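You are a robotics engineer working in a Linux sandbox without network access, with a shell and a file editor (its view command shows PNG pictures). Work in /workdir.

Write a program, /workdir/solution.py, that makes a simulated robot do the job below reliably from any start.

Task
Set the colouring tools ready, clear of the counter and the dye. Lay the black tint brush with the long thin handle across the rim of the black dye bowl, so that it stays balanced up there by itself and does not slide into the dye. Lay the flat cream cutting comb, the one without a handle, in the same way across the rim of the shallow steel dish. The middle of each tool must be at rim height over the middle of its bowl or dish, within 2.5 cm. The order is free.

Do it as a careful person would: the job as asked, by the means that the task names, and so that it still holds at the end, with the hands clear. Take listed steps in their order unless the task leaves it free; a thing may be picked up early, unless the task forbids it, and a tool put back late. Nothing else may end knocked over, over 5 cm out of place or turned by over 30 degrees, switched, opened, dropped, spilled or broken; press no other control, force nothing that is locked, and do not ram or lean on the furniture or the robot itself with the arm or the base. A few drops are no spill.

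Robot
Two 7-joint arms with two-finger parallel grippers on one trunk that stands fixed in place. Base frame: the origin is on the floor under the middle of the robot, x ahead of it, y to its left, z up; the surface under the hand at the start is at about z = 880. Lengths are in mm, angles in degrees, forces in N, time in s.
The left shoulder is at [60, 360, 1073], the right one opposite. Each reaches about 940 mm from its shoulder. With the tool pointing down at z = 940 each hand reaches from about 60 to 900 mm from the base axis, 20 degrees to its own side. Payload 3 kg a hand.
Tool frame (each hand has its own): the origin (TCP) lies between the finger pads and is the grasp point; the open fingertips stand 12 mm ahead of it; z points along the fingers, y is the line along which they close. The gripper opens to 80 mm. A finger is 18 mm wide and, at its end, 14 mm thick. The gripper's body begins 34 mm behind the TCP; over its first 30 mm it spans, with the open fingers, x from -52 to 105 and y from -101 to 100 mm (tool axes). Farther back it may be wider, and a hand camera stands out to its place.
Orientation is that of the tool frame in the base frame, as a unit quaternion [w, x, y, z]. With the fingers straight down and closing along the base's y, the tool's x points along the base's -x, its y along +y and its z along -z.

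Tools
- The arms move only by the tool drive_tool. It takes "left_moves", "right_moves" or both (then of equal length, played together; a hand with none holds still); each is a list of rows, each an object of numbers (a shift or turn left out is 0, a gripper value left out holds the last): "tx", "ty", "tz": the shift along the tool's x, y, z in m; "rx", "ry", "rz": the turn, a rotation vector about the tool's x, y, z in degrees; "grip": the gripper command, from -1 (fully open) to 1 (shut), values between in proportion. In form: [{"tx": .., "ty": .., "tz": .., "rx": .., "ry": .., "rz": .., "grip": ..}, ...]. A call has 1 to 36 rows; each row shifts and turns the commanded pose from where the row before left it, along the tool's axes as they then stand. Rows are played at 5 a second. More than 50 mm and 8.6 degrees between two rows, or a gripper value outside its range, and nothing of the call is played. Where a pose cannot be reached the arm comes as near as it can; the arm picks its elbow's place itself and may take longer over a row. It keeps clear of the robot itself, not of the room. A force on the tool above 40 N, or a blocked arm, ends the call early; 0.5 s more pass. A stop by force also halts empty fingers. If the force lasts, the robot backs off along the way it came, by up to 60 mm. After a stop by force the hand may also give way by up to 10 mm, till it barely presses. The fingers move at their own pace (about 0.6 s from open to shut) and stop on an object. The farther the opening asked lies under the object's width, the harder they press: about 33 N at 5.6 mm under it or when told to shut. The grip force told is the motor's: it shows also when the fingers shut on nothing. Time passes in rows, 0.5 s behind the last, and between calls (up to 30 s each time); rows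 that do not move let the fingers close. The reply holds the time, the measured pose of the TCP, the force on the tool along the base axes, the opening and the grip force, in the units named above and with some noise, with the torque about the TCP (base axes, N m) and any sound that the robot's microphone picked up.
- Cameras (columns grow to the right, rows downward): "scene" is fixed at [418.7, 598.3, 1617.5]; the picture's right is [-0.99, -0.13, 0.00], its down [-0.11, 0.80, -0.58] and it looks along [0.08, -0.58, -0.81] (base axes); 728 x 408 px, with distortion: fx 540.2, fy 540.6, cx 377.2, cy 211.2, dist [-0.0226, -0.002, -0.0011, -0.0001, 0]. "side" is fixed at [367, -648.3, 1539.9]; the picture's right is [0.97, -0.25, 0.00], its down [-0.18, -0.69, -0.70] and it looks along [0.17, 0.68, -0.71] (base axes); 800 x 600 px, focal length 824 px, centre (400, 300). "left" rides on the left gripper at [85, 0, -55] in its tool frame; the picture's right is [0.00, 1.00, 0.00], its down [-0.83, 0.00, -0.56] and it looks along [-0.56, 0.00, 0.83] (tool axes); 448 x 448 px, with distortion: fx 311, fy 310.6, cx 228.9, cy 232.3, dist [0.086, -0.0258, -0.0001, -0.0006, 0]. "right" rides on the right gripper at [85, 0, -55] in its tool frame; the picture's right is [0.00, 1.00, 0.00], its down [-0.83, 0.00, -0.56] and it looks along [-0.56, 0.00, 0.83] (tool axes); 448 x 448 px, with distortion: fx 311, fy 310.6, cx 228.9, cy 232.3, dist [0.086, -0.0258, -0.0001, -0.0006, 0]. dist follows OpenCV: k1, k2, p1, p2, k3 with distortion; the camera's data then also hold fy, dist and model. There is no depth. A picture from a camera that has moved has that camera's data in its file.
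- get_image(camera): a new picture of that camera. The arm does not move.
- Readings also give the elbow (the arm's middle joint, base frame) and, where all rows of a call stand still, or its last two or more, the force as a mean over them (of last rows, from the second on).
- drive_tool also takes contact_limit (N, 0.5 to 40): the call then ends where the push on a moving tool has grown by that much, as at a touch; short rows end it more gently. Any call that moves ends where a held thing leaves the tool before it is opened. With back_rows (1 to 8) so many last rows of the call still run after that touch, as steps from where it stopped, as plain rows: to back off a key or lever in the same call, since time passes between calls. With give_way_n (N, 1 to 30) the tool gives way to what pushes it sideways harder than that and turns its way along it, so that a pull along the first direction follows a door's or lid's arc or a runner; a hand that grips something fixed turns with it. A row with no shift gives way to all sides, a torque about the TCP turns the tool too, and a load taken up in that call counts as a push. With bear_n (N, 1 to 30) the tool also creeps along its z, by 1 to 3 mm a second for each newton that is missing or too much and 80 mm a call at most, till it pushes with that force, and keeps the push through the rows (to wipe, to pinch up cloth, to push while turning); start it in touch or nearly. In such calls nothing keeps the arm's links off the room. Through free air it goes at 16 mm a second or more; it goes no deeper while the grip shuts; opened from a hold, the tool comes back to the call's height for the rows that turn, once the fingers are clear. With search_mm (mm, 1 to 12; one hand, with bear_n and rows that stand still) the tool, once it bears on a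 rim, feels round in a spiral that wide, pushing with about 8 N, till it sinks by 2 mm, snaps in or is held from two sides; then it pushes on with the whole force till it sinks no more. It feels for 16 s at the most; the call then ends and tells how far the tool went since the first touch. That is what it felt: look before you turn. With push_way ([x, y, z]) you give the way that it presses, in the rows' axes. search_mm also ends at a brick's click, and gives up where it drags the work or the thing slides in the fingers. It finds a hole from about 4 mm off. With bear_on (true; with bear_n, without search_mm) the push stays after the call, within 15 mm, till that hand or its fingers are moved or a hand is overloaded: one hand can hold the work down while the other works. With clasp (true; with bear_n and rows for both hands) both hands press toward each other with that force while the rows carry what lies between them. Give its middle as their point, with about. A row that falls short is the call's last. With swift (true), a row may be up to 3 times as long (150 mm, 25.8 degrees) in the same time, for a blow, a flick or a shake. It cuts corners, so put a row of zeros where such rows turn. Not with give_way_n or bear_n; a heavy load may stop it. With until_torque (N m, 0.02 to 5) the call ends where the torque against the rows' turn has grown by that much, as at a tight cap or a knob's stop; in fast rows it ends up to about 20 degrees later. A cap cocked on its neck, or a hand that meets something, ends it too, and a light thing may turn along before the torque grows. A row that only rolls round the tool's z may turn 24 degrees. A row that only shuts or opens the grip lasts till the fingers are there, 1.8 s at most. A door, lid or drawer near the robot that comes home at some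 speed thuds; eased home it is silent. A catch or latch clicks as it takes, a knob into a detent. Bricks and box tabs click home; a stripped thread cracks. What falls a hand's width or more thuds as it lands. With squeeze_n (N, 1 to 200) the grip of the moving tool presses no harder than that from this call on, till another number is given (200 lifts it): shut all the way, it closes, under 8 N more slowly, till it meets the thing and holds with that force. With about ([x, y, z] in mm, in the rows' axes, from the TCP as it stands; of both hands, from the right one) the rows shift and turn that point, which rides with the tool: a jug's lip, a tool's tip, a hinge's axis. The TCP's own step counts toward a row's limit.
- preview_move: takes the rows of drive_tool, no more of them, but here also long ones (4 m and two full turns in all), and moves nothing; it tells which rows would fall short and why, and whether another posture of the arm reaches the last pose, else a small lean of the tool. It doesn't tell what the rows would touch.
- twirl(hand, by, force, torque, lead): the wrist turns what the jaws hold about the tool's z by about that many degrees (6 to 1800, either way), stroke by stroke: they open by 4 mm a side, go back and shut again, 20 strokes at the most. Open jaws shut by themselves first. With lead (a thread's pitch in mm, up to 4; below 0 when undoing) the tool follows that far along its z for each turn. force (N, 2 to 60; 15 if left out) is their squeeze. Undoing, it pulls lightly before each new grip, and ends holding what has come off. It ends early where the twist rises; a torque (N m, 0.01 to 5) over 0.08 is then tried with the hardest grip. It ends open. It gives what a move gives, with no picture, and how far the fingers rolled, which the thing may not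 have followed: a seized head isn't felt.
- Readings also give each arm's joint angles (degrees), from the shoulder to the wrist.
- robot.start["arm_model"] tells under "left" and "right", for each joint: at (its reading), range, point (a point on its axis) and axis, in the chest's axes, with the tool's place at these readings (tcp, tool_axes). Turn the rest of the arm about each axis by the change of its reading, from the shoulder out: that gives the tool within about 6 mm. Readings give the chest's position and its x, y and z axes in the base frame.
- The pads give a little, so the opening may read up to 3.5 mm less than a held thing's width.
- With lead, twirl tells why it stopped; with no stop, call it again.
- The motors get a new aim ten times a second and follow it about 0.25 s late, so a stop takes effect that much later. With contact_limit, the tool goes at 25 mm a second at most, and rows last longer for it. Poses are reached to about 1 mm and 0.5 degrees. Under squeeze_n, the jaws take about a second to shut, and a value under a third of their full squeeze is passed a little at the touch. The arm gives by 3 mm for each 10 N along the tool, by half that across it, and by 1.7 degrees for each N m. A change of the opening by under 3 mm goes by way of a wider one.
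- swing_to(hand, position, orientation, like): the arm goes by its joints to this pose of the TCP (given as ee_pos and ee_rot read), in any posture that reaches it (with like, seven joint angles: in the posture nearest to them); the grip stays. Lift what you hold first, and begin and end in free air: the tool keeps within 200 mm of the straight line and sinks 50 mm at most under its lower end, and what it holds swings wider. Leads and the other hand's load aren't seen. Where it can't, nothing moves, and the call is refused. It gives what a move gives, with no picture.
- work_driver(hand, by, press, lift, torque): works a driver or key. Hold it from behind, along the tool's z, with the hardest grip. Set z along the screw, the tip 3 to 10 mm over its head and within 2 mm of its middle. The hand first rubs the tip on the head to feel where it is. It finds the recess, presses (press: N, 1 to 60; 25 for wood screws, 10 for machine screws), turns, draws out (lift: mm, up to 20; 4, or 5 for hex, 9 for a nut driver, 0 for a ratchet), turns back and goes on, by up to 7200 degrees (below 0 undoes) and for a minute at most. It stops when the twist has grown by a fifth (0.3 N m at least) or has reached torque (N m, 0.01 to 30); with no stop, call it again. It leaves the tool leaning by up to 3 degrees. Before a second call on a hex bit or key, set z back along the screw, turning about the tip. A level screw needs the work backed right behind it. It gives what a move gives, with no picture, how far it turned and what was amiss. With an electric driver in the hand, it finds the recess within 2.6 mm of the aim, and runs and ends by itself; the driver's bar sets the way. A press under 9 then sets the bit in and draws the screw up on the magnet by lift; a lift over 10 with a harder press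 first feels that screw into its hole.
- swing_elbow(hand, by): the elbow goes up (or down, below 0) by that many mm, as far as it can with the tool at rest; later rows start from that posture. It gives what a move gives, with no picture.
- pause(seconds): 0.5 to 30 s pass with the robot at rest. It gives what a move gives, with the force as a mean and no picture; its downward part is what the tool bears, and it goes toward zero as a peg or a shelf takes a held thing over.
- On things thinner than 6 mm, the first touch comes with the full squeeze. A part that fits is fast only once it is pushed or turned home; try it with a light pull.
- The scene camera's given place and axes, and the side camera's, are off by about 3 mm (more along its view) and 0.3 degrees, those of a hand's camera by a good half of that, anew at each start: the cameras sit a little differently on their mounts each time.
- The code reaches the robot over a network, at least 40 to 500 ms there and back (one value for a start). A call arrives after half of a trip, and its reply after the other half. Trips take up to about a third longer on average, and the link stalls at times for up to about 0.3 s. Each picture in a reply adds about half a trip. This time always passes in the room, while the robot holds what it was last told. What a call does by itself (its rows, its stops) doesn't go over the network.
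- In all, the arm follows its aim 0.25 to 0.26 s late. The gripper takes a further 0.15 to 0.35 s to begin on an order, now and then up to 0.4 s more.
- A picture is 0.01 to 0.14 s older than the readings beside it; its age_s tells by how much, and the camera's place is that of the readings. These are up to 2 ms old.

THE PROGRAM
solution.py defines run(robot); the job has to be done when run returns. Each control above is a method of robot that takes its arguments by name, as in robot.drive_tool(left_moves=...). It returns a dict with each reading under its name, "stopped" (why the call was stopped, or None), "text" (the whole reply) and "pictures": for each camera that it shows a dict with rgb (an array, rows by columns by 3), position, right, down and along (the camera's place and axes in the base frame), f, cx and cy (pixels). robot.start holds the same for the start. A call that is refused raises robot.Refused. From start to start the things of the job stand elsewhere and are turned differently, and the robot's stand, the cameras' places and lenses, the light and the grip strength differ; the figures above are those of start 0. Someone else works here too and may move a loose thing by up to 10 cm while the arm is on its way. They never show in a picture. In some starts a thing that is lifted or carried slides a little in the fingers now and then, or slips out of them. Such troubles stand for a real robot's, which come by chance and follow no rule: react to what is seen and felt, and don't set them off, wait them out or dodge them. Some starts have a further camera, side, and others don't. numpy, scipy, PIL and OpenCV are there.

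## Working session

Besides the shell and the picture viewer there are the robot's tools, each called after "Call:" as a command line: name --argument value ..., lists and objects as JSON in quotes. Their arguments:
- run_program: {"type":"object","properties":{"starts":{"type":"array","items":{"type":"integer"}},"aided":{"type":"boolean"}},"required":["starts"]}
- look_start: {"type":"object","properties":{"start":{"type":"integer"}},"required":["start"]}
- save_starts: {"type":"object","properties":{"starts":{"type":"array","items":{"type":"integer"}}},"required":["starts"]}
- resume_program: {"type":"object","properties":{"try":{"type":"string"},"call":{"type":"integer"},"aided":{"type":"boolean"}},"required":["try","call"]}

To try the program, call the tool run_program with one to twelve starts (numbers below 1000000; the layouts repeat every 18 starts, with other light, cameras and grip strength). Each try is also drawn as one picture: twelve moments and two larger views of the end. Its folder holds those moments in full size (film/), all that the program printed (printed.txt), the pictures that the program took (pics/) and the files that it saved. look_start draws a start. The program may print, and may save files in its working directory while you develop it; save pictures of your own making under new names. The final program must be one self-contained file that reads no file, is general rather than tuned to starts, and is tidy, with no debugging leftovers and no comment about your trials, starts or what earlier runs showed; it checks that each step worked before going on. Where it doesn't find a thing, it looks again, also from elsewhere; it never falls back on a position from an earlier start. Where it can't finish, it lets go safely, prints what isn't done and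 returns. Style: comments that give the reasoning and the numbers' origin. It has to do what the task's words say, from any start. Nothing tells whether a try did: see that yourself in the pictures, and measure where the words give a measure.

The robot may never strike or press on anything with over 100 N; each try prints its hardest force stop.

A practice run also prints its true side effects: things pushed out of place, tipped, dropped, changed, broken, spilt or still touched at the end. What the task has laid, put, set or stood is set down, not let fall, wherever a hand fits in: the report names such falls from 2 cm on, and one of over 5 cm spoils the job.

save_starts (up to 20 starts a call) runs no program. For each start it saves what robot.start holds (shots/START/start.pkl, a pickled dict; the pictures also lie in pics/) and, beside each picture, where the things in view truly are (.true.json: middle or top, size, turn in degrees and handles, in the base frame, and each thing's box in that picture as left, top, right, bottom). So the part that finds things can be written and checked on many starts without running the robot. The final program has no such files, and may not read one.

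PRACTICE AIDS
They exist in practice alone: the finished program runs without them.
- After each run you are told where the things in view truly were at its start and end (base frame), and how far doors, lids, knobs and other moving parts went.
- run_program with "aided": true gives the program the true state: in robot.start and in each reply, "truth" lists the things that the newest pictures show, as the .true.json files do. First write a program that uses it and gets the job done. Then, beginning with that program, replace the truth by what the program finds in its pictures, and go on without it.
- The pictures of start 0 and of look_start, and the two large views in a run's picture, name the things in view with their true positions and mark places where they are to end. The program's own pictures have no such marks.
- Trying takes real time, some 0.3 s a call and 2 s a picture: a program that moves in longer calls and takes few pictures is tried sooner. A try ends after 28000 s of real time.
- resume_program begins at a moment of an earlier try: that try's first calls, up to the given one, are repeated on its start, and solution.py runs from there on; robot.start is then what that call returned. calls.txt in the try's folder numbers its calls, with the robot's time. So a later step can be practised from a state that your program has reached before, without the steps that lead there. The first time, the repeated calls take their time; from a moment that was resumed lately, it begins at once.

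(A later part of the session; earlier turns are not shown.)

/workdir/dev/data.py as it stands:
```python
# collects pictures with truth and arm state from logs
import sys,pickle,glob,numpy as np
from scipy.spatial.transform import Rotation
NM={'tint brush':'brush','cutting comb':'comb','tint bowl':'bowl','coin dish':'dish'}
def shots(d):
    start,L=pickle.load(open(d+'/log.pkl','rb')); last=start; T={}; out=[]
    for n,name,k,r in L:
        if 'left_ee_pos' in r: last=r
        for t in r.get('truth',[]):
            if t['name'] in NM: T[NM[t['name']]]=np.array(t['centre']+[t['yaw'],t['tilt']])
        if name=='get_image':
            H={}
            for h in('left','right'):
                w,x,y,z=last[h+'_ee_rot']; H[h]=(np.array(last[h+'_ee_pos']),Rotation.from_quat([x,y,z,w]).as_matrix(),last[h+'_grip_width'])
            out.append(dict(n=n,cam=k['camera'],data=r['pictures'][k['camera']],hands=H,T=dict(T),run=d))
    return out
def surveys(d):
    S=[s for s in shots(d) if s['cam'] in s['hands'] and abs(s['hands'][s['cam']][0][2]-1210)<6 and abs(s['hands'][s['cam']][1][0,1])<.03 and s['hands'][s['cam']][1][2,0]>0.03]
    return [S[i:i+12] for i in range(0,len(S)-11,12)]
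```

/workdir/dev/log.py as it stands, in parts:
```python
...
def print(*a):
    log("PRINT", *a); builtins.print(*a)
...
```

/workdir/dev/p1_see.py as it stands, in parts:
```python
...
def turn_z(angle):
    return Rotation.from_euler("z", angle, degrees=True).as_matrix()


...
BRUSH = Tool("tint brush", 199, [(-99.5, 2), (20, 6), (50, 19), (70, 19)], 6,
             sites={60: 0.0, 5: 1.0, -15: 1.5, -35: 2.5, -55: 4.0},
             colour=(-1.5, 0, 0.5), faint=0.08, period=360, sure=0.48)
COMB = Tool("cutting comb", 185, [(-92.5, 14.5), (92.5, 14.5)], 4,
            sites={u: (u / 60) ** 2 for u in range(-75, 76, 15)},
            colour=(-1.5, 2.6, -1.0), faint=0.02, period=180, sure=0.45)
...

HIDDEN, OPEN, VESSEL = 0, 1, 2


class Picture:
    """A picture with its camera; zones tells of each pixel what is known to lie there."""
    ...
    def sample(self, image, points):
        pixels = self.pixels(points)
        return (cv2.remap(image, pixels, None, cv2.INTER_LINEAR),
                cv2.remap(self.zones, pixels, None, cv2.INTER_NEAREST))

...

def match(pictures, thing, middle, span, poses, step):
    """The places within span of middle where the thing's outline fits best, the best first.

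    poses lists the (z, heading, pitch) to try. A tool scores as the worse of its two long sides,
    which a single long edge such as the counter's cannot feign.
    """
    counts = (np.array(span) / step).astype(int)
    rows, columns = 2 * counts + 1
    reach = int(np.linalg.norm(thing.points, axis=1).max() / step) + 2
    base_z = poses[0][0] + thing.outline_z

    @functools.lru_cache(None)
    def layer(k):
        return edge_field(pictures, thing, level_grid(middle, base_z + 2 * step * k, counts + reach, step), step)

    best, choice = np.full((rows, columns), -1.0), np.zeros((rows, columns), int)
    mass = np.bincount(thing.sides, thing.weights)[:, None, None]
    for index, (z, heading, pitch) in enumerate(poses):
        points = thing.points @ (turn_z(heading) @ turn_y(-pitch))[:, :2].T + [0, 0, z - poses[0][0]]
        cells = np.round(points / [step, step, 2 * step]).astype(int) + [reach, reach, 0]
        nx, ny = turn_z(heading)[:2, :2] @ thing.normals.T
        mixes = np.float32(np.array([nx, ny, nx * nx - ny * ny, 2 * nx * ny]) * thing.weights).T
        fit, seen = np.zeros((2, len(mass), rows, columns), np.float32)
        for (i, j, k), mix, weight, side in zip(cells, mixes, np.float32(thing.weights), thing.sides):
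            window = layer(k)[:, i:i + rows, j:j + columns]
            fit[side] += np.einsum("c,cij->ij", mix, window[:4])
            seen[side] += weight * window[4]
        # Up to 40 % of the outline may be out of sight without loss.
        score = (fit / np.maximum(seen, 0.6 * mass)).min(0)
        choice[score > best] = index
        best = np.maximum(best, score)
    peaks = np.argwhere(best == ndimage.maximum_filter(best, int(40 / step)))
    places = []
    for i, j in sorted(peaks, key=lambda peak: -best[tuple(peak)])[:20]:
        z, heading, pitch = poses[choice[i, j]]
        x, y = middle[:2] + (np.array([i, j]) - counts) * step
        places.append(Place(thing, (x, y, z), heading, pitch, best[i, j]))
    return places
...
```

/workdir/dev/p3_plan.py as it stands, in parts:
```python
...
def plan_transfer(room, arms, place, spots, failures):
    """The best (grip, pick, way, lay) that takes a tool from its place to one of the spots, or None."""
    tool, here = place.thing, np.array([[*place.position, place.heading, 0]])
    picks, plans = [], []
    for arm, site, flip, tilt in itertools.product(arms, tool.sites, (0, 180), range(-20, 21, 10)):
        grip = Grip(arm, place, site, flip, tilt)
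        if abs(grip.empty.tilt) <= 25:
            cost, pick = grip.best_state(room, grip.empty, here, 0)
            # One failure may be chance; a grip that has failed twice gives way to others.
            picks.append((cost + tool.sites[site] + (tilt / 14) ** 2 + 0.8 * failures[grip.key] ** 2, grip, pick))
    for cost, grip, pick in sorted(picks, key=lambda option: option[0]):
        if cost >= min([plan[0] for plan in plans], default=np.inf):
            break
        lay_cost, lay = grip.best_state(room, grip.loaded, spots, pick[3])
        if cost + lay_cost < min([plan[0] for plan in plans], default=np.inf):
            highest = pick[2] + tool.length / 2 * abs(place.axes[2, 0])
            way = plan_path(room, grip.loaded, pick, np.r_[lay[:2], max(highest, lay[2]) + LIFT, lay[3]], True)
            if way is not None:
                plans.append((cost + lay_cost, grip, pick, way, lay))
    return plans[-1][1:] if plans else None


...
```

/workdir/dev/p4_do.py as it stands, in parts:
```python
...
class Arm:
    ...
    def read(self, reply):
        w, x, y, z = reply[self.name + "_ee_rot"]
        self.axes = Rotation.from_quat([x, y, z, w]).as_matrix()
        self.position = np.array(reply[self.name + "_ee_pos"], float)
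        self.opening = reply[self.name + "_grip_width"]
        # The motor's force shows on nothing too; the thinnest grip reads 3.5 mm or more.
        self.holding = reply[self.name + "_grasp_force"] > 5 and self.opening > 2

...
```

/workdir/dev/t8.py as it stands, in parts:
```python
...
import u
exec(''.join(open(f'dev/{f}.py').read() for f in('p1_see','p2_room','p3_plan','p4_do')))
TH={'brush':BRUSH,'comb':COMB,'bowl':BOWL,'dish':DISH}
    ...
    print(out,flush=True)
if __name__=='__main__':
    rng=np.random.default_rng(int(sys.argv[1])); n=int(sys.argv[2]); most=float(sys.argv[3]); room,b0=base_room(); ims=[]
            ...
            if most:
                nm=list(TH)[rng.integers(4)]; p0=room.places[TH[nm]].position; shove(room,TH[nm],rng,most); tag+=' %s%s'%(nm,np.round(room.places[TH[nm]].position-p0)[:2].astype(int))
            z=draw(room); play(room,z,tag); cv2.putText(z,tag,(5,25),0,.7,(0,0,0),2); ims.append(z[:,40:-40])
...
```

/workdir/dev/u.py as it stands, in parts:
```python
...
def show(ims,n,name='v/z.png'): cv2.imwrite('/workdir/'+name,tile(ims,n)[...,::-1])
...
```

```bash
cd /workdir; head -75 runs/008_start57/log.txt | cut -c1-170; for s in 43 49 52 53 55; do echo == $s; grep -v '^   #' runs/008_start$s/log.txt | grep -v '^     ' | cut -c1-150; done
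```

```text
   #1 t1.3 left n3 [608.2, 198.1, 1209.3] F [0.5, -0.8, 0.4] w 80.3 0.1  
   #2 t3.7 left n8 [478.3, 401.6, 1210.8] F [0.5, 0.6, 0.1] w 80.3 0.0  
   #3 t5.1 right n3 [538.4, -241.0, 1210.7] F [-1.0, 0.6, -0.5] w 80.3 0.0  
   #4 t7.1 right n6 [481.3, -400.3, 1210.5] F [-0.9, -0.2, -0.1] w 80.3 0.0  
FOUND #30 11s 6 []
     dye bowl [ 681. -132.  936.] h 0 p 0 score 0.85  [ 680. -130.  908.  -90.    0.]
     steel dish [762.  35. 911.] h 0 p 0 score 0.81  [761.  36. 895. -11.   0.]
     cutting comb [588. 283. 880.] h 102 p 0 score 0.73  [588. 283. 882. -78.   0.]
     tint brush [ 552. -181.  880.] h 270 p 0 score 0.78  [ 550. -180.  884.  -90.    0.]
PLAN 1.2s ('left', (75, 0), 'tilt', 10, 10, ([588., 283., 880., 102.]), 40, ([ 762.,   35.,  911., -155.]))
VIEW 0.1s [ 712. -265. 1210.   81.  -12.]
   #31 t56.4 right n17 [711.3, -268.7, 1209.2] F [0.5, -0.1, 0.5] w 80.3 0.2  
   #32 t57.4 right n1 [713.0, -263.6, 1210.7] F [-0.3, -0.4, -0.7] w 80.3 0.0  
FITS steel dish True here 0.75 [0. 0.] [('0.22', ([-94.,  66.]))]
   #34 t59.4 left n2 [481.6, 400.0, 1210.5] F [0.2, -0.1, 0.2] w 53.0 0.0  
   #35 t64.7 left n22 [570.3, 358.5, 959.5] F [0.5, 0.1, 0.1] w 53.0 0.1  
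   TRUTH #35 cutting comb [583. 304. 882. -78.   0.]
   #36 t67.6 left n11 [572.4, 359.1, 917.5] F [0.2, 0.0, 0.4] w 53.0 0.1  
   TRUTH #36 cutting comb [569. 361. 882. -78.   0.]
   #37 t75.6 left n36 [572.4, 358.8, 894.9] F [-1.1, 0.2, 0.1] w 53.0 0.1  
   #38 t76.6 left n1 [572.3, 358.8, 894.9] F [1.0, 0.5, -0.3] w 53.0 0.0  
   #39 t77.6 left n1 [572.5, 358.8, 893.7] F [-0.2, 0.1, 0.5] w 53.0 0.0  
   #40 t79.2 left n2 [572.5, 358.8, 893.8] F [0.4, -0.4, -0.3] w 27.7 35.6  
   TRUTH #40 cutting comb [572. 361. 882. -78.   0.]
FITS cutting comb True here 0.40 [2. 4.] [('0.40', ([-3., 26.]))]
   #42 t81.9 left n7 [571.4, 359.4, 942.5] F [-0.2, -0.1, -0.2] w 27.7 35.4  
   TRUTH #42 cutting comb [571. 362. 930. -78.   0.]
   TRUTH #42 black hair clipper [ 549.  536.  900. -170.   90.]
   #43 t89.9 left n36 [632.8, 18.4, 943.5] F [0.4, -0.3, -0.9] w 27.7 34.3  
   TRUTH #43 cutting comb [635.  17. 931. 151.   0.]
   #44 t96.5 left n29 [692.4, 4.8, 941.0] F [-0.9, -1.1, -0.5] w 27.7 35.0  
   TRUTH #44 tint bowl [ 663. -176.  908.  -70.    0.]
   TRUTH #44 cutting comb [690.   4. 929.  25.   0.]
   #45 t103.7 left n36 [691.3, 4.0, 924.6] F [0.2, 0.9, 0.4] w 27.7 34.9 stopped in row 32 (left hand): TOUCH 
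   TRUTH #45 cutting comb [689.   3. 913.  25.   0.]
   #46 t104.7 left n1 [691.4, 3.9, 925.6] F [1.5, 0.8, -0.3] w 27.7 35.4  
   #47 t105.7 left n1 [692.3, 3.7, 924.7] F [-0.7, -0.7, 0.3] w 27.7 35.0  
   #48 t106.6 left n1 [691.3, 3.9, 925.9] F [0.9, 0.2, 0.5] w 27.7 34.9  
   #49 t107.6 left n1 [691.2, 3.7, 924.7] F [-0.5, -0.8, 0.7] w 27.7 35.2  
STILL True
   #51 t109.7 left n2 [691.2, 3.7, 924.7] F [0.4, 0.5, -0.1] w 42.8 0.1  
   TRUTH #51 cutting comb [686.   4. 906.  25.  15.]
   #52 t111.7 left n6 [690.6, 4.4, 988.1] F [0.3, 0.4, 0.1] w 42.8 0.0  
   #53 t120.3 left n36 [520.4, 197.9, 1118.3] F [-0.1, -0.5, -0.4] w 42.8 0.1  
   #54 t124.5 left n17 [482.6, 399.8, 1213.6] F [1.0, -1.4, -0.5] w 42.8 0.0  
   #55 t125.5 left n1 [480.7, 400.5, 1209.0] F [0.0, -0.1, 0.3] w 42.8 0.1  
   #56 t126.4 left n1 [480.8, 400.5, 1209.0] F [-1.0, 0.4, -0.7] w 42.8 0.0  
   #57 t128.1 left n2 [480.8, 400.5, 1209.0] F [0.0, -0.1, -0.8] w 79.7 0.0  
   #58 t132.2 right n17 [480.4, -399.8, 1211.8] F [0.9, 0.0, 0.0] w 80.3 0.0  
   #59 t133.2 right n1 [480.5, -399.7, 1212.1] F [0.6, 0.0, -0.2] w 80.3 0.1  
FOUND #90 11s 6 []
     dye bowl [ 664. -177.  936.] h 0 p 0 score 0.87  [ 663. -176.  908.  -70.    0.]
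     steel dish [763.  35. 911.] h 0 p 0 score 0.67  [761.  36. 895. -11.   0.]
     tint brush [ 552. -180.  880.] h 271 p 0 score 0.79  [ 550. -180.  884.  -90.    0.]
FOUND #153 52s 18 ['cutting comb']
     dye bowl [ 664. -178.  936.] h 0 p 0 score 0.85  [ 663. -176.  908.  -70.    0.]
     steel dish [762.  35. 911.] h 0 p 0 score 0.67  [761.  36. 895. -11.   0.]
     cutting comb [685.   4. 905.] h 25 p 15 score 0.72 PROPPED [686.   4. 906.  25.  15.]
     tint brush [ 552. -181.  880.] h 270 p 0 score 0.82  [ 550. -180.  884.  -90.    0.]
PLAN 0.9s ('right', (60, 0), 'tilt', 0, -15, ([685.,   4., 905.,  25.]), 22, ([ 660., -368.,  880.,    0.]))
   #154 t286.7 right n2 [481.0, -401.6, 1209.0] F [-1.0, 0.0, -0.6] w 53.0 0.1  
   #155 t293.3 right n28 [738.8, 24.9, 991.2] F [-0.1, -0.5, 0.8] w 53.0 0.0  
   #156 t296.3 right n11 [740.0, 24.1, 948.4] F [0.4, -0.6, 0.9] w 53.0 0.1  
   #157 t304.3 right n36 [738.5, 24.3, 926.1] F [-0.3, -0.4, 0.2] w 53.0 0.1  
   #158 t305.2 right n1 [738.7, 23.2, 926.3] F [0.0, 0.4, -0.4] w 53.0 0.1  
   #159 t307.3 right n2 [738.7, 23.3, 926.0] F [-0.1, 0.3, -0.1] w 28.3 35.0  
   TRUTH #159 cutting comb [685.   3. 906.  21.  15.]
   #160 t309.3 right n6 [738.3, 23.7, 967.9] F [-0.4, -0.1, -0.8] w 28.3 35.0  
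   TRUTH #160 cutting comb [684.   3. 948.  21.  15.]
   #161 t310.3 right n1 [736.5, 26.5, 967.1] F [-0.8, -0.4, -0.1] w 28.3 34.7  
   #162 t315.9 right n24 [722.6, -368.2, 953.0] F [0.1, 0.0, -0.2] w 28.7 34.7  
   TRUTH #162 cutting comb [ 662. -366.  949.   -2.    0.]
   #163 t319.1 right n12 [721.8, -367.8, 905.5] F [0.2, 0.1, 0.3] w 28.7 33.9  
   TRUTH #163 cutting comb [ 661. -365.  902.   -2.    0.]
   #164 t324.7 right n36 [721.1, -368.3, 892.4] F [0.0, 0.8, -0.4] w 28.3 33.5 stopped in row 24 (right hand): TOUCH 
== 43
FOUND #30 11s 6 []
PLAN 1.7s ('left', (75, 180), 'tilt', -10, -10, ([632., 259., 880., -78.]), 22, ([814.,  45., 911.,  25.]))
VIEW 0.1s [ 764. -255. 1210.   81.  -12.]
FITS steel dish True here 0.76 [ 4. -3.] [('0.17', ([-104.,  -42.]))]
   TRUTH #35 cutting comb [660. 178. 882. -79.   0.]
PRINT The cutting comb is not laid yet: the fingers did not close on it.
FOUND #71 11s 6 []
PLAN 1.1s ('left', (-75, 180), 'tilt', 10, 10, ([658., 177., 880., -79.]), 20, ([ 814.,   45.,  911., -160.]))
VIEW 0.1s [ 764. -255. 1210.   81.  -12.]
FITS steel dish True here 0.76 [ 4. -3.] [('0.19', ([-105.,  -40.]))]
FITS cutting comb True here 0.50 [2. 0.] [('0.43', ([ 18., -87.]))]
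   TRUTH #84 cutting comb [658. 177. 930. -79.   0.]
   TRUTH #85 cutting comb [ 812.   45.  930. -160.    0.]
   TRUTH #86 cutting comb [ 813.   45.  913. -160.    0.]
STILL True
FOUND #124 12s 6 []
PLAN 0.2s ('right', (60, 180), 'tilt', 0, 0, ([ 599., -181.,  880.,   90.]), 9, ([ 728., -133.,  936.,   90.]))
VIEW 0.1s [ 628.   47. 1210.  -61.   -5.]
FITS dye bowl True here 0.87 [0. 4.] [('0.30', ([ 9., 42.]))]
FITS tint brush True here 0.27 [4. 3.] [('0.29', ([  9., -33.]))]
   TRUTH #135 tint brush [ 600. -179.  958.  -90.    0.]
   TRUTH #136 tint brush [ 730. -132.  951.  -90.    6.]
   TRUTH #137 tint brush [ 729. -132.  946.  -90.    6.]
STILL True
   TRUTH #141 tint brush [ 729. -132.  940.  -90.    0.]
FOUND #175 7s 6 []
real time 305.512088060379
== 49
FOUND #30 9s 6 []
PLAN 0.9s ('left', (75, 0), 'tilt', 10, 10, ([593., 195., 880., 103.]), 38, ([ 646.,  -19.,  911., -160.]))
VIEW 0.1s [ 646. -379. 1210.   90.  -15.]
FITS steel dish True here 0.57 [-2.  0.] [('0.32', ([ -9., -45.]))]
FITS cutting comb True here 0.34 [0. 3.] [('0.36', ([-20.,  87.]))]
   TRUTH #43 cutting comb [593. 195. 932. -78.   0.]
   TRUTH #44 cutting comb [552. -33. 929. 135.   2.]
   TRUTH #45 cutting comb [646. -19. 929.  20.   2.]
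   TRUTH #46 cutting comb [647. -19. 913.  20.   0.]
STILL True
FOUND #81 11s 6 []
PLAN 0.2s ('right', (60, 180), 'tilt', 0, 0, ([ 552., -278.,  880.,   90.]), 9, ([ 682., -229.,  936.,   90.]))
VIEW 0.1s [ 582.  -49. 1210.  -61.   -5.]
FITS dye bowl True here 0.87 [ 0. -2.] [('0.25', ([-18.,  44.]))]
FITS tint brush True here 0.28 [2. 2.] [('0.25', ([  4., -33.]))]
   TRUTH #94 tint brush [ 551. -277.  957.  -89.    0.]
   TRUTH #95 tint brush [ 681. -228.  956.  -90.    0.]
   TRUTH #96 tint brush [ 682. -228.  942.  -90.    2.]
STILL True
FOUND #135 10s 6 []
real time 262.4823956489563
== 52
FOUND #34 11s 6 []
PLAN 0.9s ('left', (75, 0), 'tilt', 10, 10, ([675., 188., 880., 102.]), 41, ([ 811.,   -3.,  911., -185.]))
VIEW 0.1s [ 711. -363. 1210.   74.  -16.]
FITS steel dish True here 0.71 [6. 2.] [('0.30', ([ -6., -28.]))]
FITS cutting comb True here 0.23 [ 0. -3.] [('0.27', ([  9., -46.]))]
   TRUTH #47 cutting comb [677. 190. 933. -77.   0.]
   TRUTH #48 cutting comb [611.  -4. 934. 131.   1.]
   TRUTH #49 cutting comb [810.  -3. 932.  -4.   0.]
   TRUTH #50 cutting comb [810.  -3. 913.  -4.   0.]
STILL True
FOUND #94 12s 6 []
PLAN 0.3s ('right', (60, 180), 'tilt', 0, 0, ([ 651., -282.,  880.,   89.]), 9, ([ 780., -232.,  936.,   90.]))
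VIEW 0.2s [ 630.  -52. 1210.  -50.   -8.]
FITS dye bowl True here 0.86 [-2.  3.] [('0.23', ([-32.,  36.]))]
FITS tint brush True here 0.28 [4. 8.] [('0.28', ([ 10., -28.]))]
   TRUTH #105 tint brush [ 649. -282.  958.  -90.    0.]
   TRUTH #106 tint brush [ 776. -233.  958.  -89.    0.]
   TRUTH #107 tint brush [ 778. -232.  940.  -89.    0.]
STILL True
FOUND #148 8s 6 []
real time 295.174617767334
== 53
FOUND #30 11s 6 []
PLAN 3.6s ('left', (75, 180), 'tilt', -10, -10, ([649., 270., 880., -78.]), 24, ([846., -15., 911., -15.]))
VIEW 0.1s [ 746. -315. 1210.   72.  -13.]
FITS steel dish True here 0.77 [ 3. -3.] [('0.29', ([-20., -36.]))]
FITS cutting comb True here 0.57 [-2.  6.] [('0.39', ([ 16., -78.]))]
   TRUTH #41 cutting comb [650. 270. 930. -77.   0.]
   TRUTH #42 cutting comb [846. -15. 929. -15.   0.]
   TRUTH #43 cutting comb [847. -14. 913. -14.   0.]
STILL True
FOUND #78 11s 6 []
PLAN 0.2s ('right', (60, 180), 'tilt', 0, 0, ([ 648., -230.,  880.,   90.]), 9, ([ 778., -181.,  936.,   90.]))
VIEW 0.1s [ 6.28e+02 -1.00e+00  1.21e+03 -5.00e+01 -8.00e+00]
FITS dye bowl True here 0.84 [-2.  2.] [('0.23', ([22., 62.]))]
FITS tint brush True here 0.26 [6. 3.] [('0.28', ([  9., -34.]))]
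   TRUTH #92 tint brush [ 648. -230.  956.  -90.    0.]
   TRUTH #93 tint brush [ 778. -180.  956.  -90.    1.]
   TRUTH #94 tint brush [ 779. -181.  940.  -90.    0.]
STILL True
FOUND #129 12s 6 []
real time 253.80706357955933
== 55
FOUND #30 10s 6 []
PLAN 1.7s ('right', (-45, 0), 'tilt', -10, -10, ([598., 193., 880., 103.]), 23, ([802., -16., 911.,  25.]))
VIEW 0.1s [ 552.  404. 1210.  -59.  -22.]
FITS steel dish True here 0.52 [-4.  2.] [('0.24', ([-39.,  38.]))]
FITS cutting comb True here 0.28 [-3.  2.] [('0.23', ([ 18., -86.]))]
   TRUTH #42 cutting comb [597. 196. 930. -77.   1.]
   TRUTH #43 cutting comb [ 804.  -15.  929. -155.    1.]
   TRUTH #44 cutting comb [ 804.  -15.  913. -155.    1.]
STILL True
FOUND #79 11s 6 []
PLAN 0.2s ('right', (60, 180), 'tilt', 0, 0, ([ 600., -228.,  880.,   90.]), 9, ([ 728., -180.,  936.,   90.]))
VIEW 0.1s [ 628.   -0. 1210.  -61.   -5.]
FITS dye bowl True here 0.89 [-2.  0.] [('0.26', ([-21.,  34.]))]
FITS tint brush True here 0.29 [2. 3.] [('0.29', ([  8., -33.]))]
   TRUTH #90 tint brush [ 598. -229.  960.  -91.    0.]
   TRUTH #91 tint brush [ 727. -182.  959.  -90.    0.]
   TRUTH #92 tint brush [ 728. -182.  940.  -91.    0.]
STILL True
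FOUND #129 12s 6 []
real time 228.59934616088867
```

View /workdir/runs/008_start57/film.png

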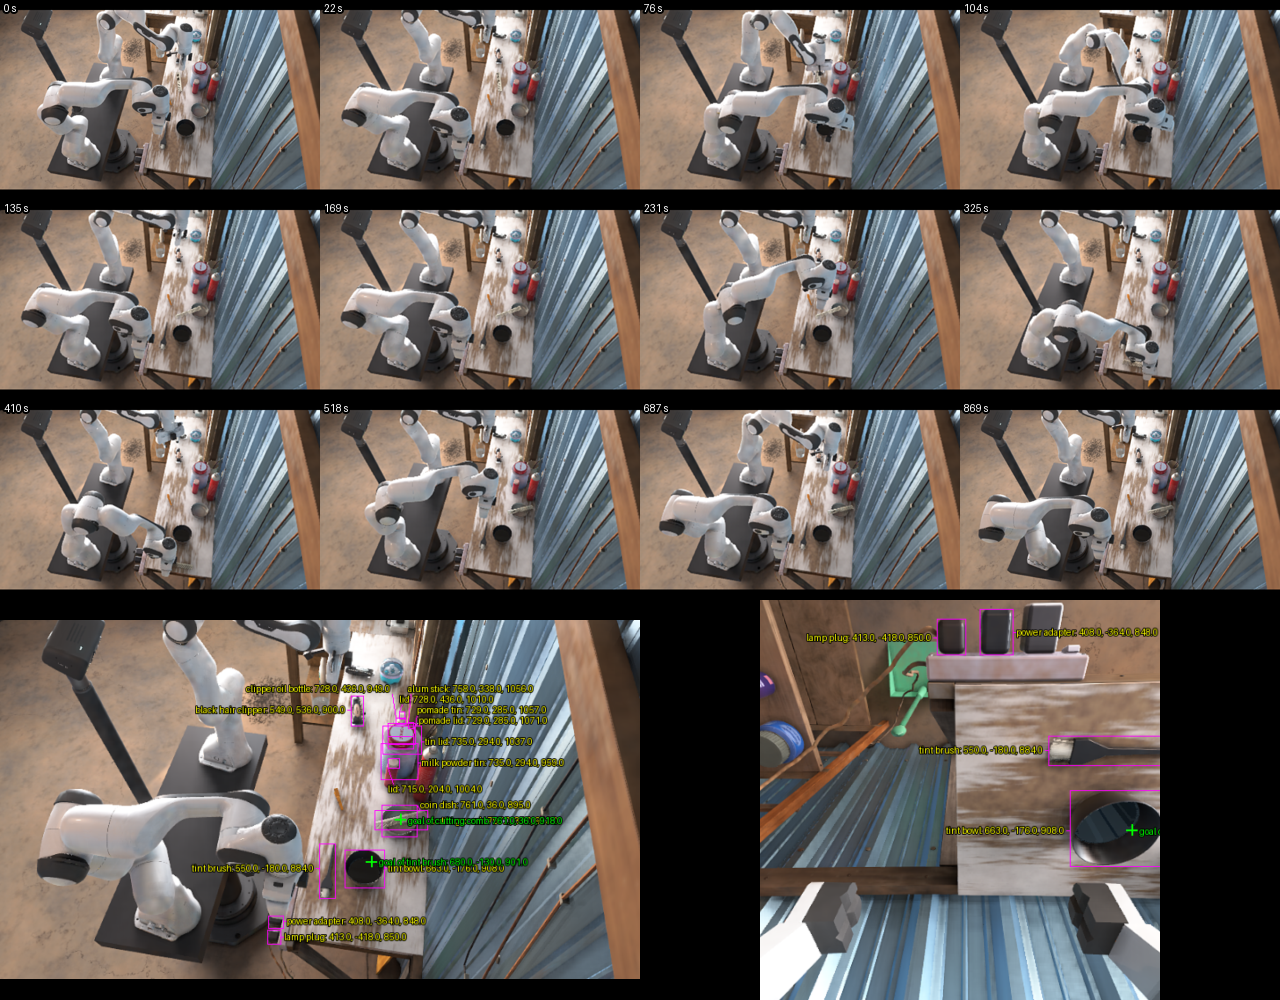

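```bash
cd /workdir
cat > dev/t9.py <<'EOF'
import sys; sys.path.insert(0,'dev')
from data import *
import u,cv2
ims=[]
for s in (57,43,49,52,55):
    for x in shots(f'runs/008_start{s}'):
        h=x['hands'][x['cam']]
        if h[0][2]<900 and (h[2]<33 or s in(49,52)):
            im=np.array(x['data']['rgb']).copy(); cv2.putText(im,f"{s} #{x['n']}",(5,20),0,.7,(255,255,0),2); ims.append(im)
u.show(ims[:8],4)
EOF
python3 dev/t9.py
```

```text
(no output)
```

View /workdir/v/z.png

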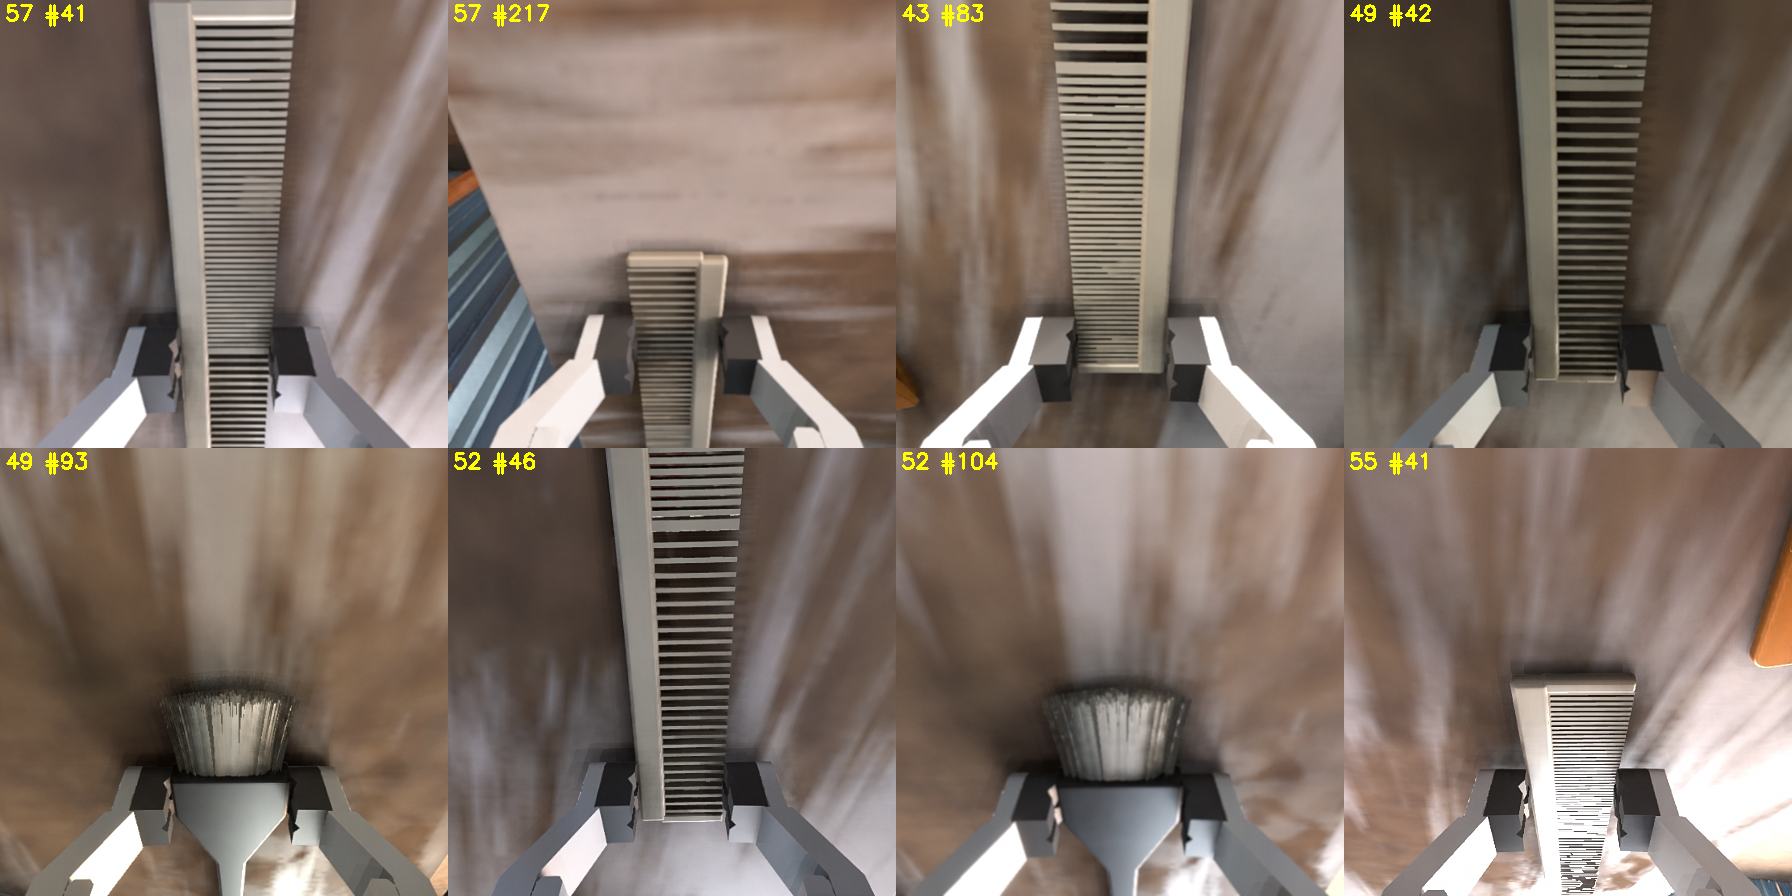

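```bash
cd /workdir && python3 - <<'EOF'
p='/workdir/dev/p1_see.py'; s=open(p).read()
s=s.replace('''def match(pictures, thing, middle, span, poses, step):
    """The places within span of middle where the thing's outline fits best, the best first.

    poses lists the (z, heading, pitch) to try. A tool scores as the worse of its two long sides,
    which a single long edge such as the counter's cannot feign.
    """
''','''def match(pictures, thing, middle, span, poses, step, close=False):
    """The places within span of middle where the thing's outline fits best, the best first.

    poses lists the (z, heading, pitch) to try. A tool scores as the worse of its two long sides,
    which a single long edge such as the counter's cannot feign. A close picture shows only a part
    of it, and the comb's teeth would pass for its end. There the long sides alone count, and each
    seen piece of them votes for the place or against it.
    """
    weights = np.float32(np.abs(thing.normals[:, 1]) if close else thing.weights)
''')
s=s.replace("mass = np.bincount(thing.sides, thing.weights)","mass = np.bincount(thing.sides, weights)")
s=s.replace("np.float32(np.array([nx, ny, nx * nx - ny * ny, 2 * nx * ny]) * thing.weights).T","np.float32(np.array([nx, ny, nx * nx - ny * ny, 2 * nx * ny]) * weights).T")
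s=s.replace("zip(cells, mixes, np.float32(thing.weights), thing.sides)","zip(cells, mixes, weights, thing.sides)")
s=s.replace('''        # Up to 40 % of the outline may be out of sight without loss.
        score = (fit / np.maximum(seen, 0.6 * mass)).min(0)
''','''        if close:
            score = ((fit - TOLL * seen) / mass).min(0)
        else:  # up to 40 % of the outline may be out of sight without loss
            score = (fit / np.maximum(seen, 0.6 * mass)).min(0)
''')
s=s.replace("HIDDEN, OPEN, VESSEL = 0, 1, 2\n","HIDDEN, OPEN, VESSEL = 0, 1, 2\nTOLL = 0.4\n")
open(p,'w').write(s)
EOF
cat > dev/t9.py <<'EOF'
# close check test: margin (best - here) when the tool is believed to be s mm from where it is
import sys; sys.path.insert(0,'dev')
from data import *
import u
exec(''.join(open(f'dev/{f}.py').read() for f in('p1_see','p2_room','p3_plan')))
ims=[]
for d in sum([sorted(glob.glob('runs/'+a)) for a in sys.argv[1:]],[]):
    for x in shots(d):
        h=x['hands'].get(x['cam'])
        if h is None or h[0][2]>912 or h[2]<45: continue
        nm,th=('brush',BRUSH) if h[2]>58 else ('comb',COMB); t=x['T'][nm]
        if t[2]>890 or np.linalg.norm(t[:2]-h[0][:2])>110: continue
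        p=Picture(x['data'],h); pos=np.r_[t[:2],880]; ax=turn_z(t[3])[:,0]; fw=-np.sign(ax@h[1][:,0]); poses=[(880,t[3]+k,0) for k in(0,-1.5,1.5)]
        best=match([p],th,pos,(105,105),poses,1.5,True)[0]
        m=[best.score-match([p],th,pos+ax*fw*s,(7,7),poses,1.5,True)[0].score for s in(-80,-50,-30,-20,-4,0,4,20,30,50,80)]
        print(d[-10:],x['n'],nm[:4],'z%.0f t%3.0f mid%4.0f'%(h[0][2],np.degrees(np.arcsin(h[1][2,0])),(pos-h[0])@ax*fw),'best %.2f'%best.score,' '.join('%3.0f'%(100*a) for a in m))
        im=np.array(x['data']['rgb']).copy(); cv2.putText(im,f"{d[-2:]} #{x['n']}",(5,20),0,.7,(255,255,0),2); ims.append(im[::2,::2])
u.show(ims[:24],8)
EOF
OMP_NUM_THREADS=1 python3 dev/t9.py '004*' '005*' '006*'
```

```text
04_start18 28 comb z905 t  0 mid  36 best 0.28  17   8   6   4   1   0   1   2   2   5  10
04_start18 62 comb z906 t  0 mid  38 best 0.28  15   9   6   3   1   2   1   2   2   4  10
04_start18 96 comb z908 t  0 mid  38 best 0.28  14   9   7   4   2   0   2   2   2   4  10
04_start18 140 brus z907 t  0 mid  56 best 0.14  58  32  17  14  12   5   0   4  11  16  16
04_start25 28 comb z908 t 20 mid -79 best 0.16   7   5   1  -0   0   1   1   6   8   9   9
04_start25 135 brus z907 t -0 mid  58 best 0.13  59  34  12  10   7   1   0   7  15  15  15
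06_start26 27 comb z905 t  0 mid  50 best 0.33  16   8   6   3   1   0   1   2   4   9  17
06_start26 70 brus z907 t  0 mid  62 best 0.12  52  24   9   6  -0   0  -0  11  15  13  15
06_start27 27 comb z905 t  0 mid  47 best 0.26  14   6   4   0  -1   0   1   1   2   5  10
06_start27 70 brus z907 t -0 mid  64 best 0.15  45  16  12  10  -0   0  -0  12  15  16  17
06_start28 27 comb z905 t  0 mid  14 best 0.20  13   5   0   1  -0   1  -1   1   3   6  13
06_start28 70 brus z907 t -0 mid  60 best 0.16  53  23  12  10   3   0  -0   9  17  16  18
06_start29 57 comb z908 t-10 mid  32 best 0.14   0   9  13  15  12  11  12  16  20  28  37
06_start29 100 brus z906 t  0 mid  60 best 0.16  56  32  16  14   7   1   0   7  17  18  18
06_start30 27 comb z906 t  0 mid  74 best 0.32  14   8   4   0  -0   0   1   4   7  13  20
06_start30 70 brus z905 t  0 mid  56 best 0.09  44  25   5   2   0   0  -0   6  14  10  11
06_start31 27 comb z905 t -0 mid -78 best 0.12   9   3  -0  -0   1   2   3   6   9  12  22
06_start31 70 brus z908 t -0 mid  56 best 0.16  56  27  10   8   3   0  -0  10  15  14  18
```

View /workdir/v/z.png

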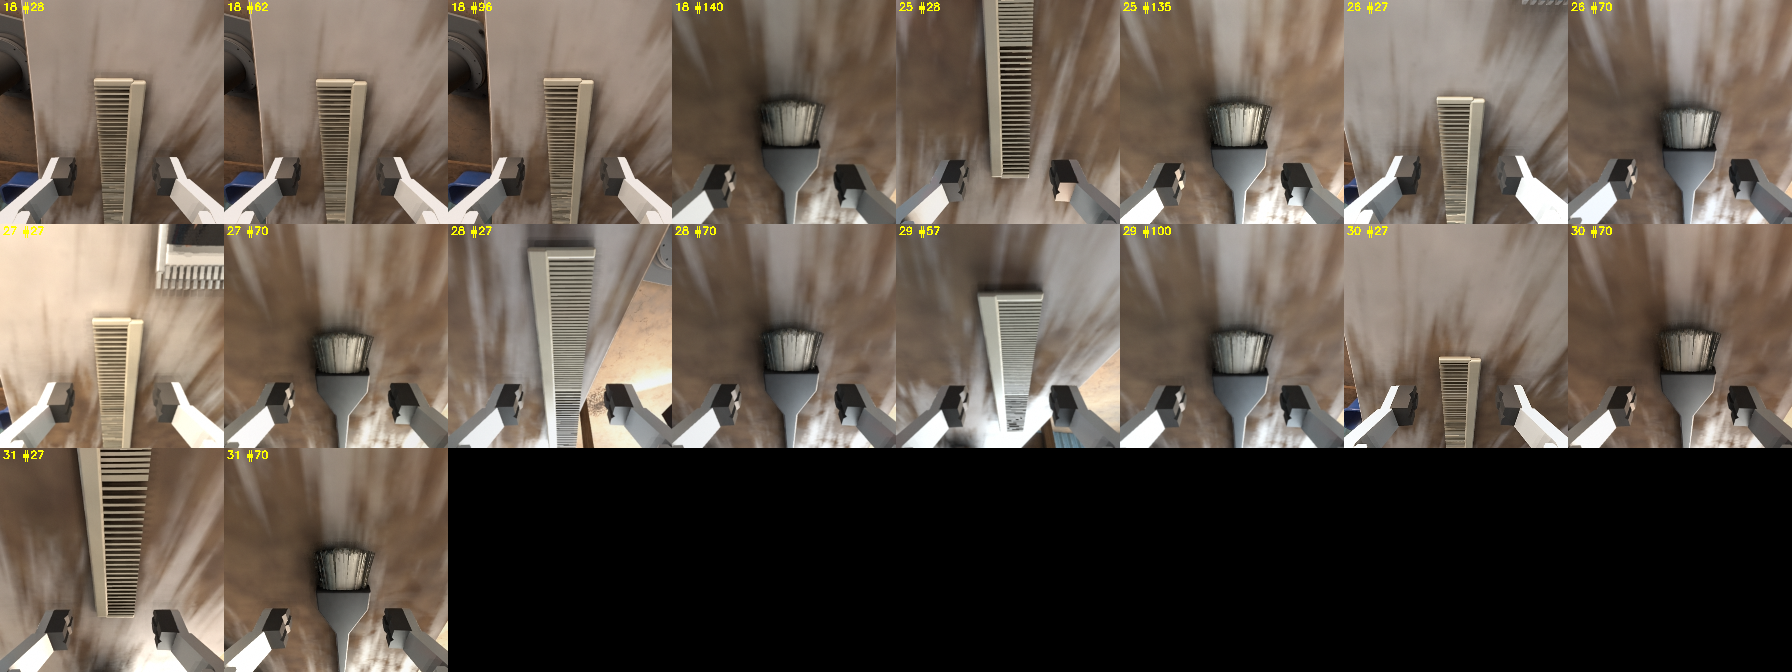

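```bash
cd /workdir && cp dev/p3_plan.py /tmp/p3_keep.py && python3 - <<'EOF'
p='/workdir/dev/p3_plan.py'; s=open(p).read()
s=s.replace("if abs(grip.empty.tilt) <= 25:","if abs(grip.empty.tilt) <= 25 and (site if flip else -site) > 20:")
open(p,'w').write(s)
EOF
(OMP_NUM_THREADS=1 timeout 550 python3 dev/t8.py 0 1 0 | cut -d'|' -f1,2,3 | sed 's/| brush.*//' > /tmp/a.txt &
sed -e "s/nm=list(TH)\[rng.integers(4)\]/nm='comb'/" dev/t8.py > /tmp/t8c.py; OMP_NUM_THREADS=1 timeout 550 python3 /tmp/t8c.py 1 2 100 | sed 's/| brush.*//; s/v\[[^]]*\]//g' > /tmp/b.txt; wait); cat /tmp/a.txt /tmp/b.txt; cp /tmp/p3_keep.py dev/p3_plan.py
```

```text
0 |  comb l-30/0/0 y-78>10 gap36,32 v[ 694 -536   90  -24] 1s 
1 |  comb r30/180/-10 y102>25 gap18,31 v[553 403 -59 -22] 2s 
2 |  comb l-75/0/0 y-78>30 gap20,24 v[ 716 -432   83  -19] 2s 
3 |  comb NONE 
4 |  comb r30/180/-10 y102>25 gap37,33 v[543 460 -62 -25] 2s 
5 |  comb r60/180/-10 y102>15 gap40,34 v[581 474 -62 -25] 2s 
6 |  comb l-45/0/0 y-78>25 gap60,32 v[ 682 -469   85  -25] 2s 
7 |  comb NONE 
8 |  comb l-45/0/0 y-78>-150 gap28,40 v[ 581 -249   67   -8] 2s 
9 |  comb l-45/0/0 y-78>25 gap28,23 v[ 676 -457   85  -25] 1s 
10 |  comb l-30/0/0 y-78>-35 gap76,39 v[ 716 -269   90   -7] 2s 
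11 |  comb r30/180/-10 y102>30 gap28,32 v[552 460 -62 -25] 1s 
12 |  comb l-75/0/0 y-78>-15 gap25,38 v[ 733 -288   90   -7] 1s 
13 |  comb NONE 
14 |  comb l-30/0/-10 y-78>20 gap35,25 v[ 725 -453   85  -25] 2s 
15 |  comb l-75/0/0 y-78>20 gap14,18 v[ 677 -262   90  -11] 1s 
16 |  comb l-60/0/-10 y-78>10 gap9,9 v[ 761 -303   81  -12] 2s 
17 |  comb l-60/0/-10 y-78>-10 gap13,16 v[ 748 -374   74  -16] 2s 
0 comb[ 56 -18] |  comb NONE 
0 comb[ 31 -57] |  comb l-75/0/-10 y-76>-10 gap23,43  1s 
1 comb[-42  76] |  comb r30/180/-10 y94>25 gap44,31  1s 
1 comb[16 53] |  comb l-60/0/-10 y-68>20 gap28,27  1s 
2 comb[-9 49] |  comb l-30/0/-10 y-59>30 gap22,24  2s 
2 comb[-47  -5] |  comb r30/180/0 y107>30 gap27,24  3s 
3 comb[ 14 -76] |  comb NONE 
3 comb[-46 -31] |  comb l-30/0/0 y-64>25 gap32,24  2s 
4 comb[ 13 -50] |  comb r30/180/-10 y114>25 gap29,33  3s 
4 comb[16 42] |  comb l-30/0/-10 y-64>-20 gap19,20  2s 
5 comb[ 61 -70] |  comb l-75/0/-10 y-79>-5 gap25,32  2s 
5 comb[-16 -89] |  comb l-75/0/-10 y-87>-5 gap66,32  1s 
6 comb[17 77] |  comb l-30/0/0 y-66>-75 gap13,22  1s 
6 comb[ 48 -10] |  comb l-75/0/0 y-79>5 gap28,39  1s 
7 comb[ 44 -82] |  comb r75/180/-10 y108>20 gap20,20  1s 
7 comb[ 22 -38] |  comb NONE 
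8 comb[-18 -48] |  comb l-45/0/0 y-82>-150 gap28,40  2s 
8 comb[56  2] |  comb NONE 
9 comb[-11 -78] |  comb l-45/0/-10 y-81>15 gap24,34  2s 
9 comb[ 53 -57] |  comb NONE 
10 comb[50 25] |  comb l-30/0/0 y-67>-35 gap36,39  1s 
10 comb[40 33] |  comb l-30/0/0 y-87>-35 gap36,39  1s 
11 comb[ 85 -14] |  comb l-60/0/-10 y-66>15 gap8,23  1s 
11 comb[  5 -76] |  comb r30/180/-10 y119>30 gap25,32  2s 
12 comb[-53   3] |  comb r30/180/0 y87>115 gap57,34  1s 
12 comb[ 63 -13] |  comb NONE 
13 comb[-57 -58] |  comb r30/180/0 y103>105 gap27,45  1s 
13 comb[-98   3] |  comb r30/180/0 y93>100 gap56,39  1s 
14 comb[ 34 -23] |  comb l-75/0/0 y-86>5 gap28,31  1s 
14 comb[ 55 -63] |  comb l-75/0/-10 y-74>0 gap20,34  1s 
15 comb[-45 -22] |  comb l-30/0/0 y-60>-90 gap44,32  1s 
15 comb[-11 -56] |  comb r45/180/0 y87>85 gap20,35  1s 
16 comb[48 14] |  comb NONE 
16 comb[-65 -16] |  comb l-75/0/-10 y-60>5 gap30,14  2s 
17 comb[ 55 -79] |  comb r75/180/-20 y83>15 gap13,28 NOBACK  2s 
17 comb[-45 -33] |  comb r60/180/-10 y93>20 gap43,31  2s 
```

```bash
cd /workdir && cat > dev/t10.py <<'EOF'
# strips of held combs
import sys; sys.path.insert(0,'dev')
from data import *
import u
exec(''.join(open(f'dev/{f}.py').read() for f in('p1_see','p2_room','p3_plan')))
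def held(specs):
  for d in sum([sorted(glob.glob('runs/'+a)) for a in specs],[]):
    k=0
    for x in shots(d):
        h=x['hands'].get(x['cam'])
        if h is None or h[0][2]>912 or not 24<h[2]<31: continue
        t=x['T']['comb']; fw=-h[1][:,0]*[1,1,0]; fw/=np.linalg.norm(fw); tilt=np.arcsin(h[1][2,0]); k+=1
        if k>3: break
        tip=h[0]-fw*12*np.sin(tilt)-[0,0,12*np.cos(tilt)+9*abs(np.sin(tilt))]
        yield d[-2:]+'#%d'%x['n'],Picture(x['data'],h),tip,fw,np.degrees(tilt),(t[:3]-tip)@fw
if __name__=='__main__':
  ims=[]
  for tag,p,tip,fw,tilt,mid in held(sys.argv[1:]):
    U,V=np.meshgrid(np.arange(-100,80,.25),np.arange(-18,18,.25)); g=tip+U[...,None]*fw+V[...,None]*np.cross([0,0,1],fw)+[0,0,2.5]
    im,z=p.sample(p.rgb,g); im=(im*np.where(z>0,1,.5)[...,None]).astype('u1'); cv2.putText(im,f"{tag} t{tilt:.0f} mid{mid:.0f}",(5,14),0,.5,(255,255,0),1)
    for k in range(-100,80,10): im[-5:,(k+100)*4]=(255,0,0) if k==0 else 255
    ims.append(im)
  u.show(ims[:16],2)
EOF
python3 dev/t10.py '008*' '006*' 004_start25
```

```text
(no output)
```

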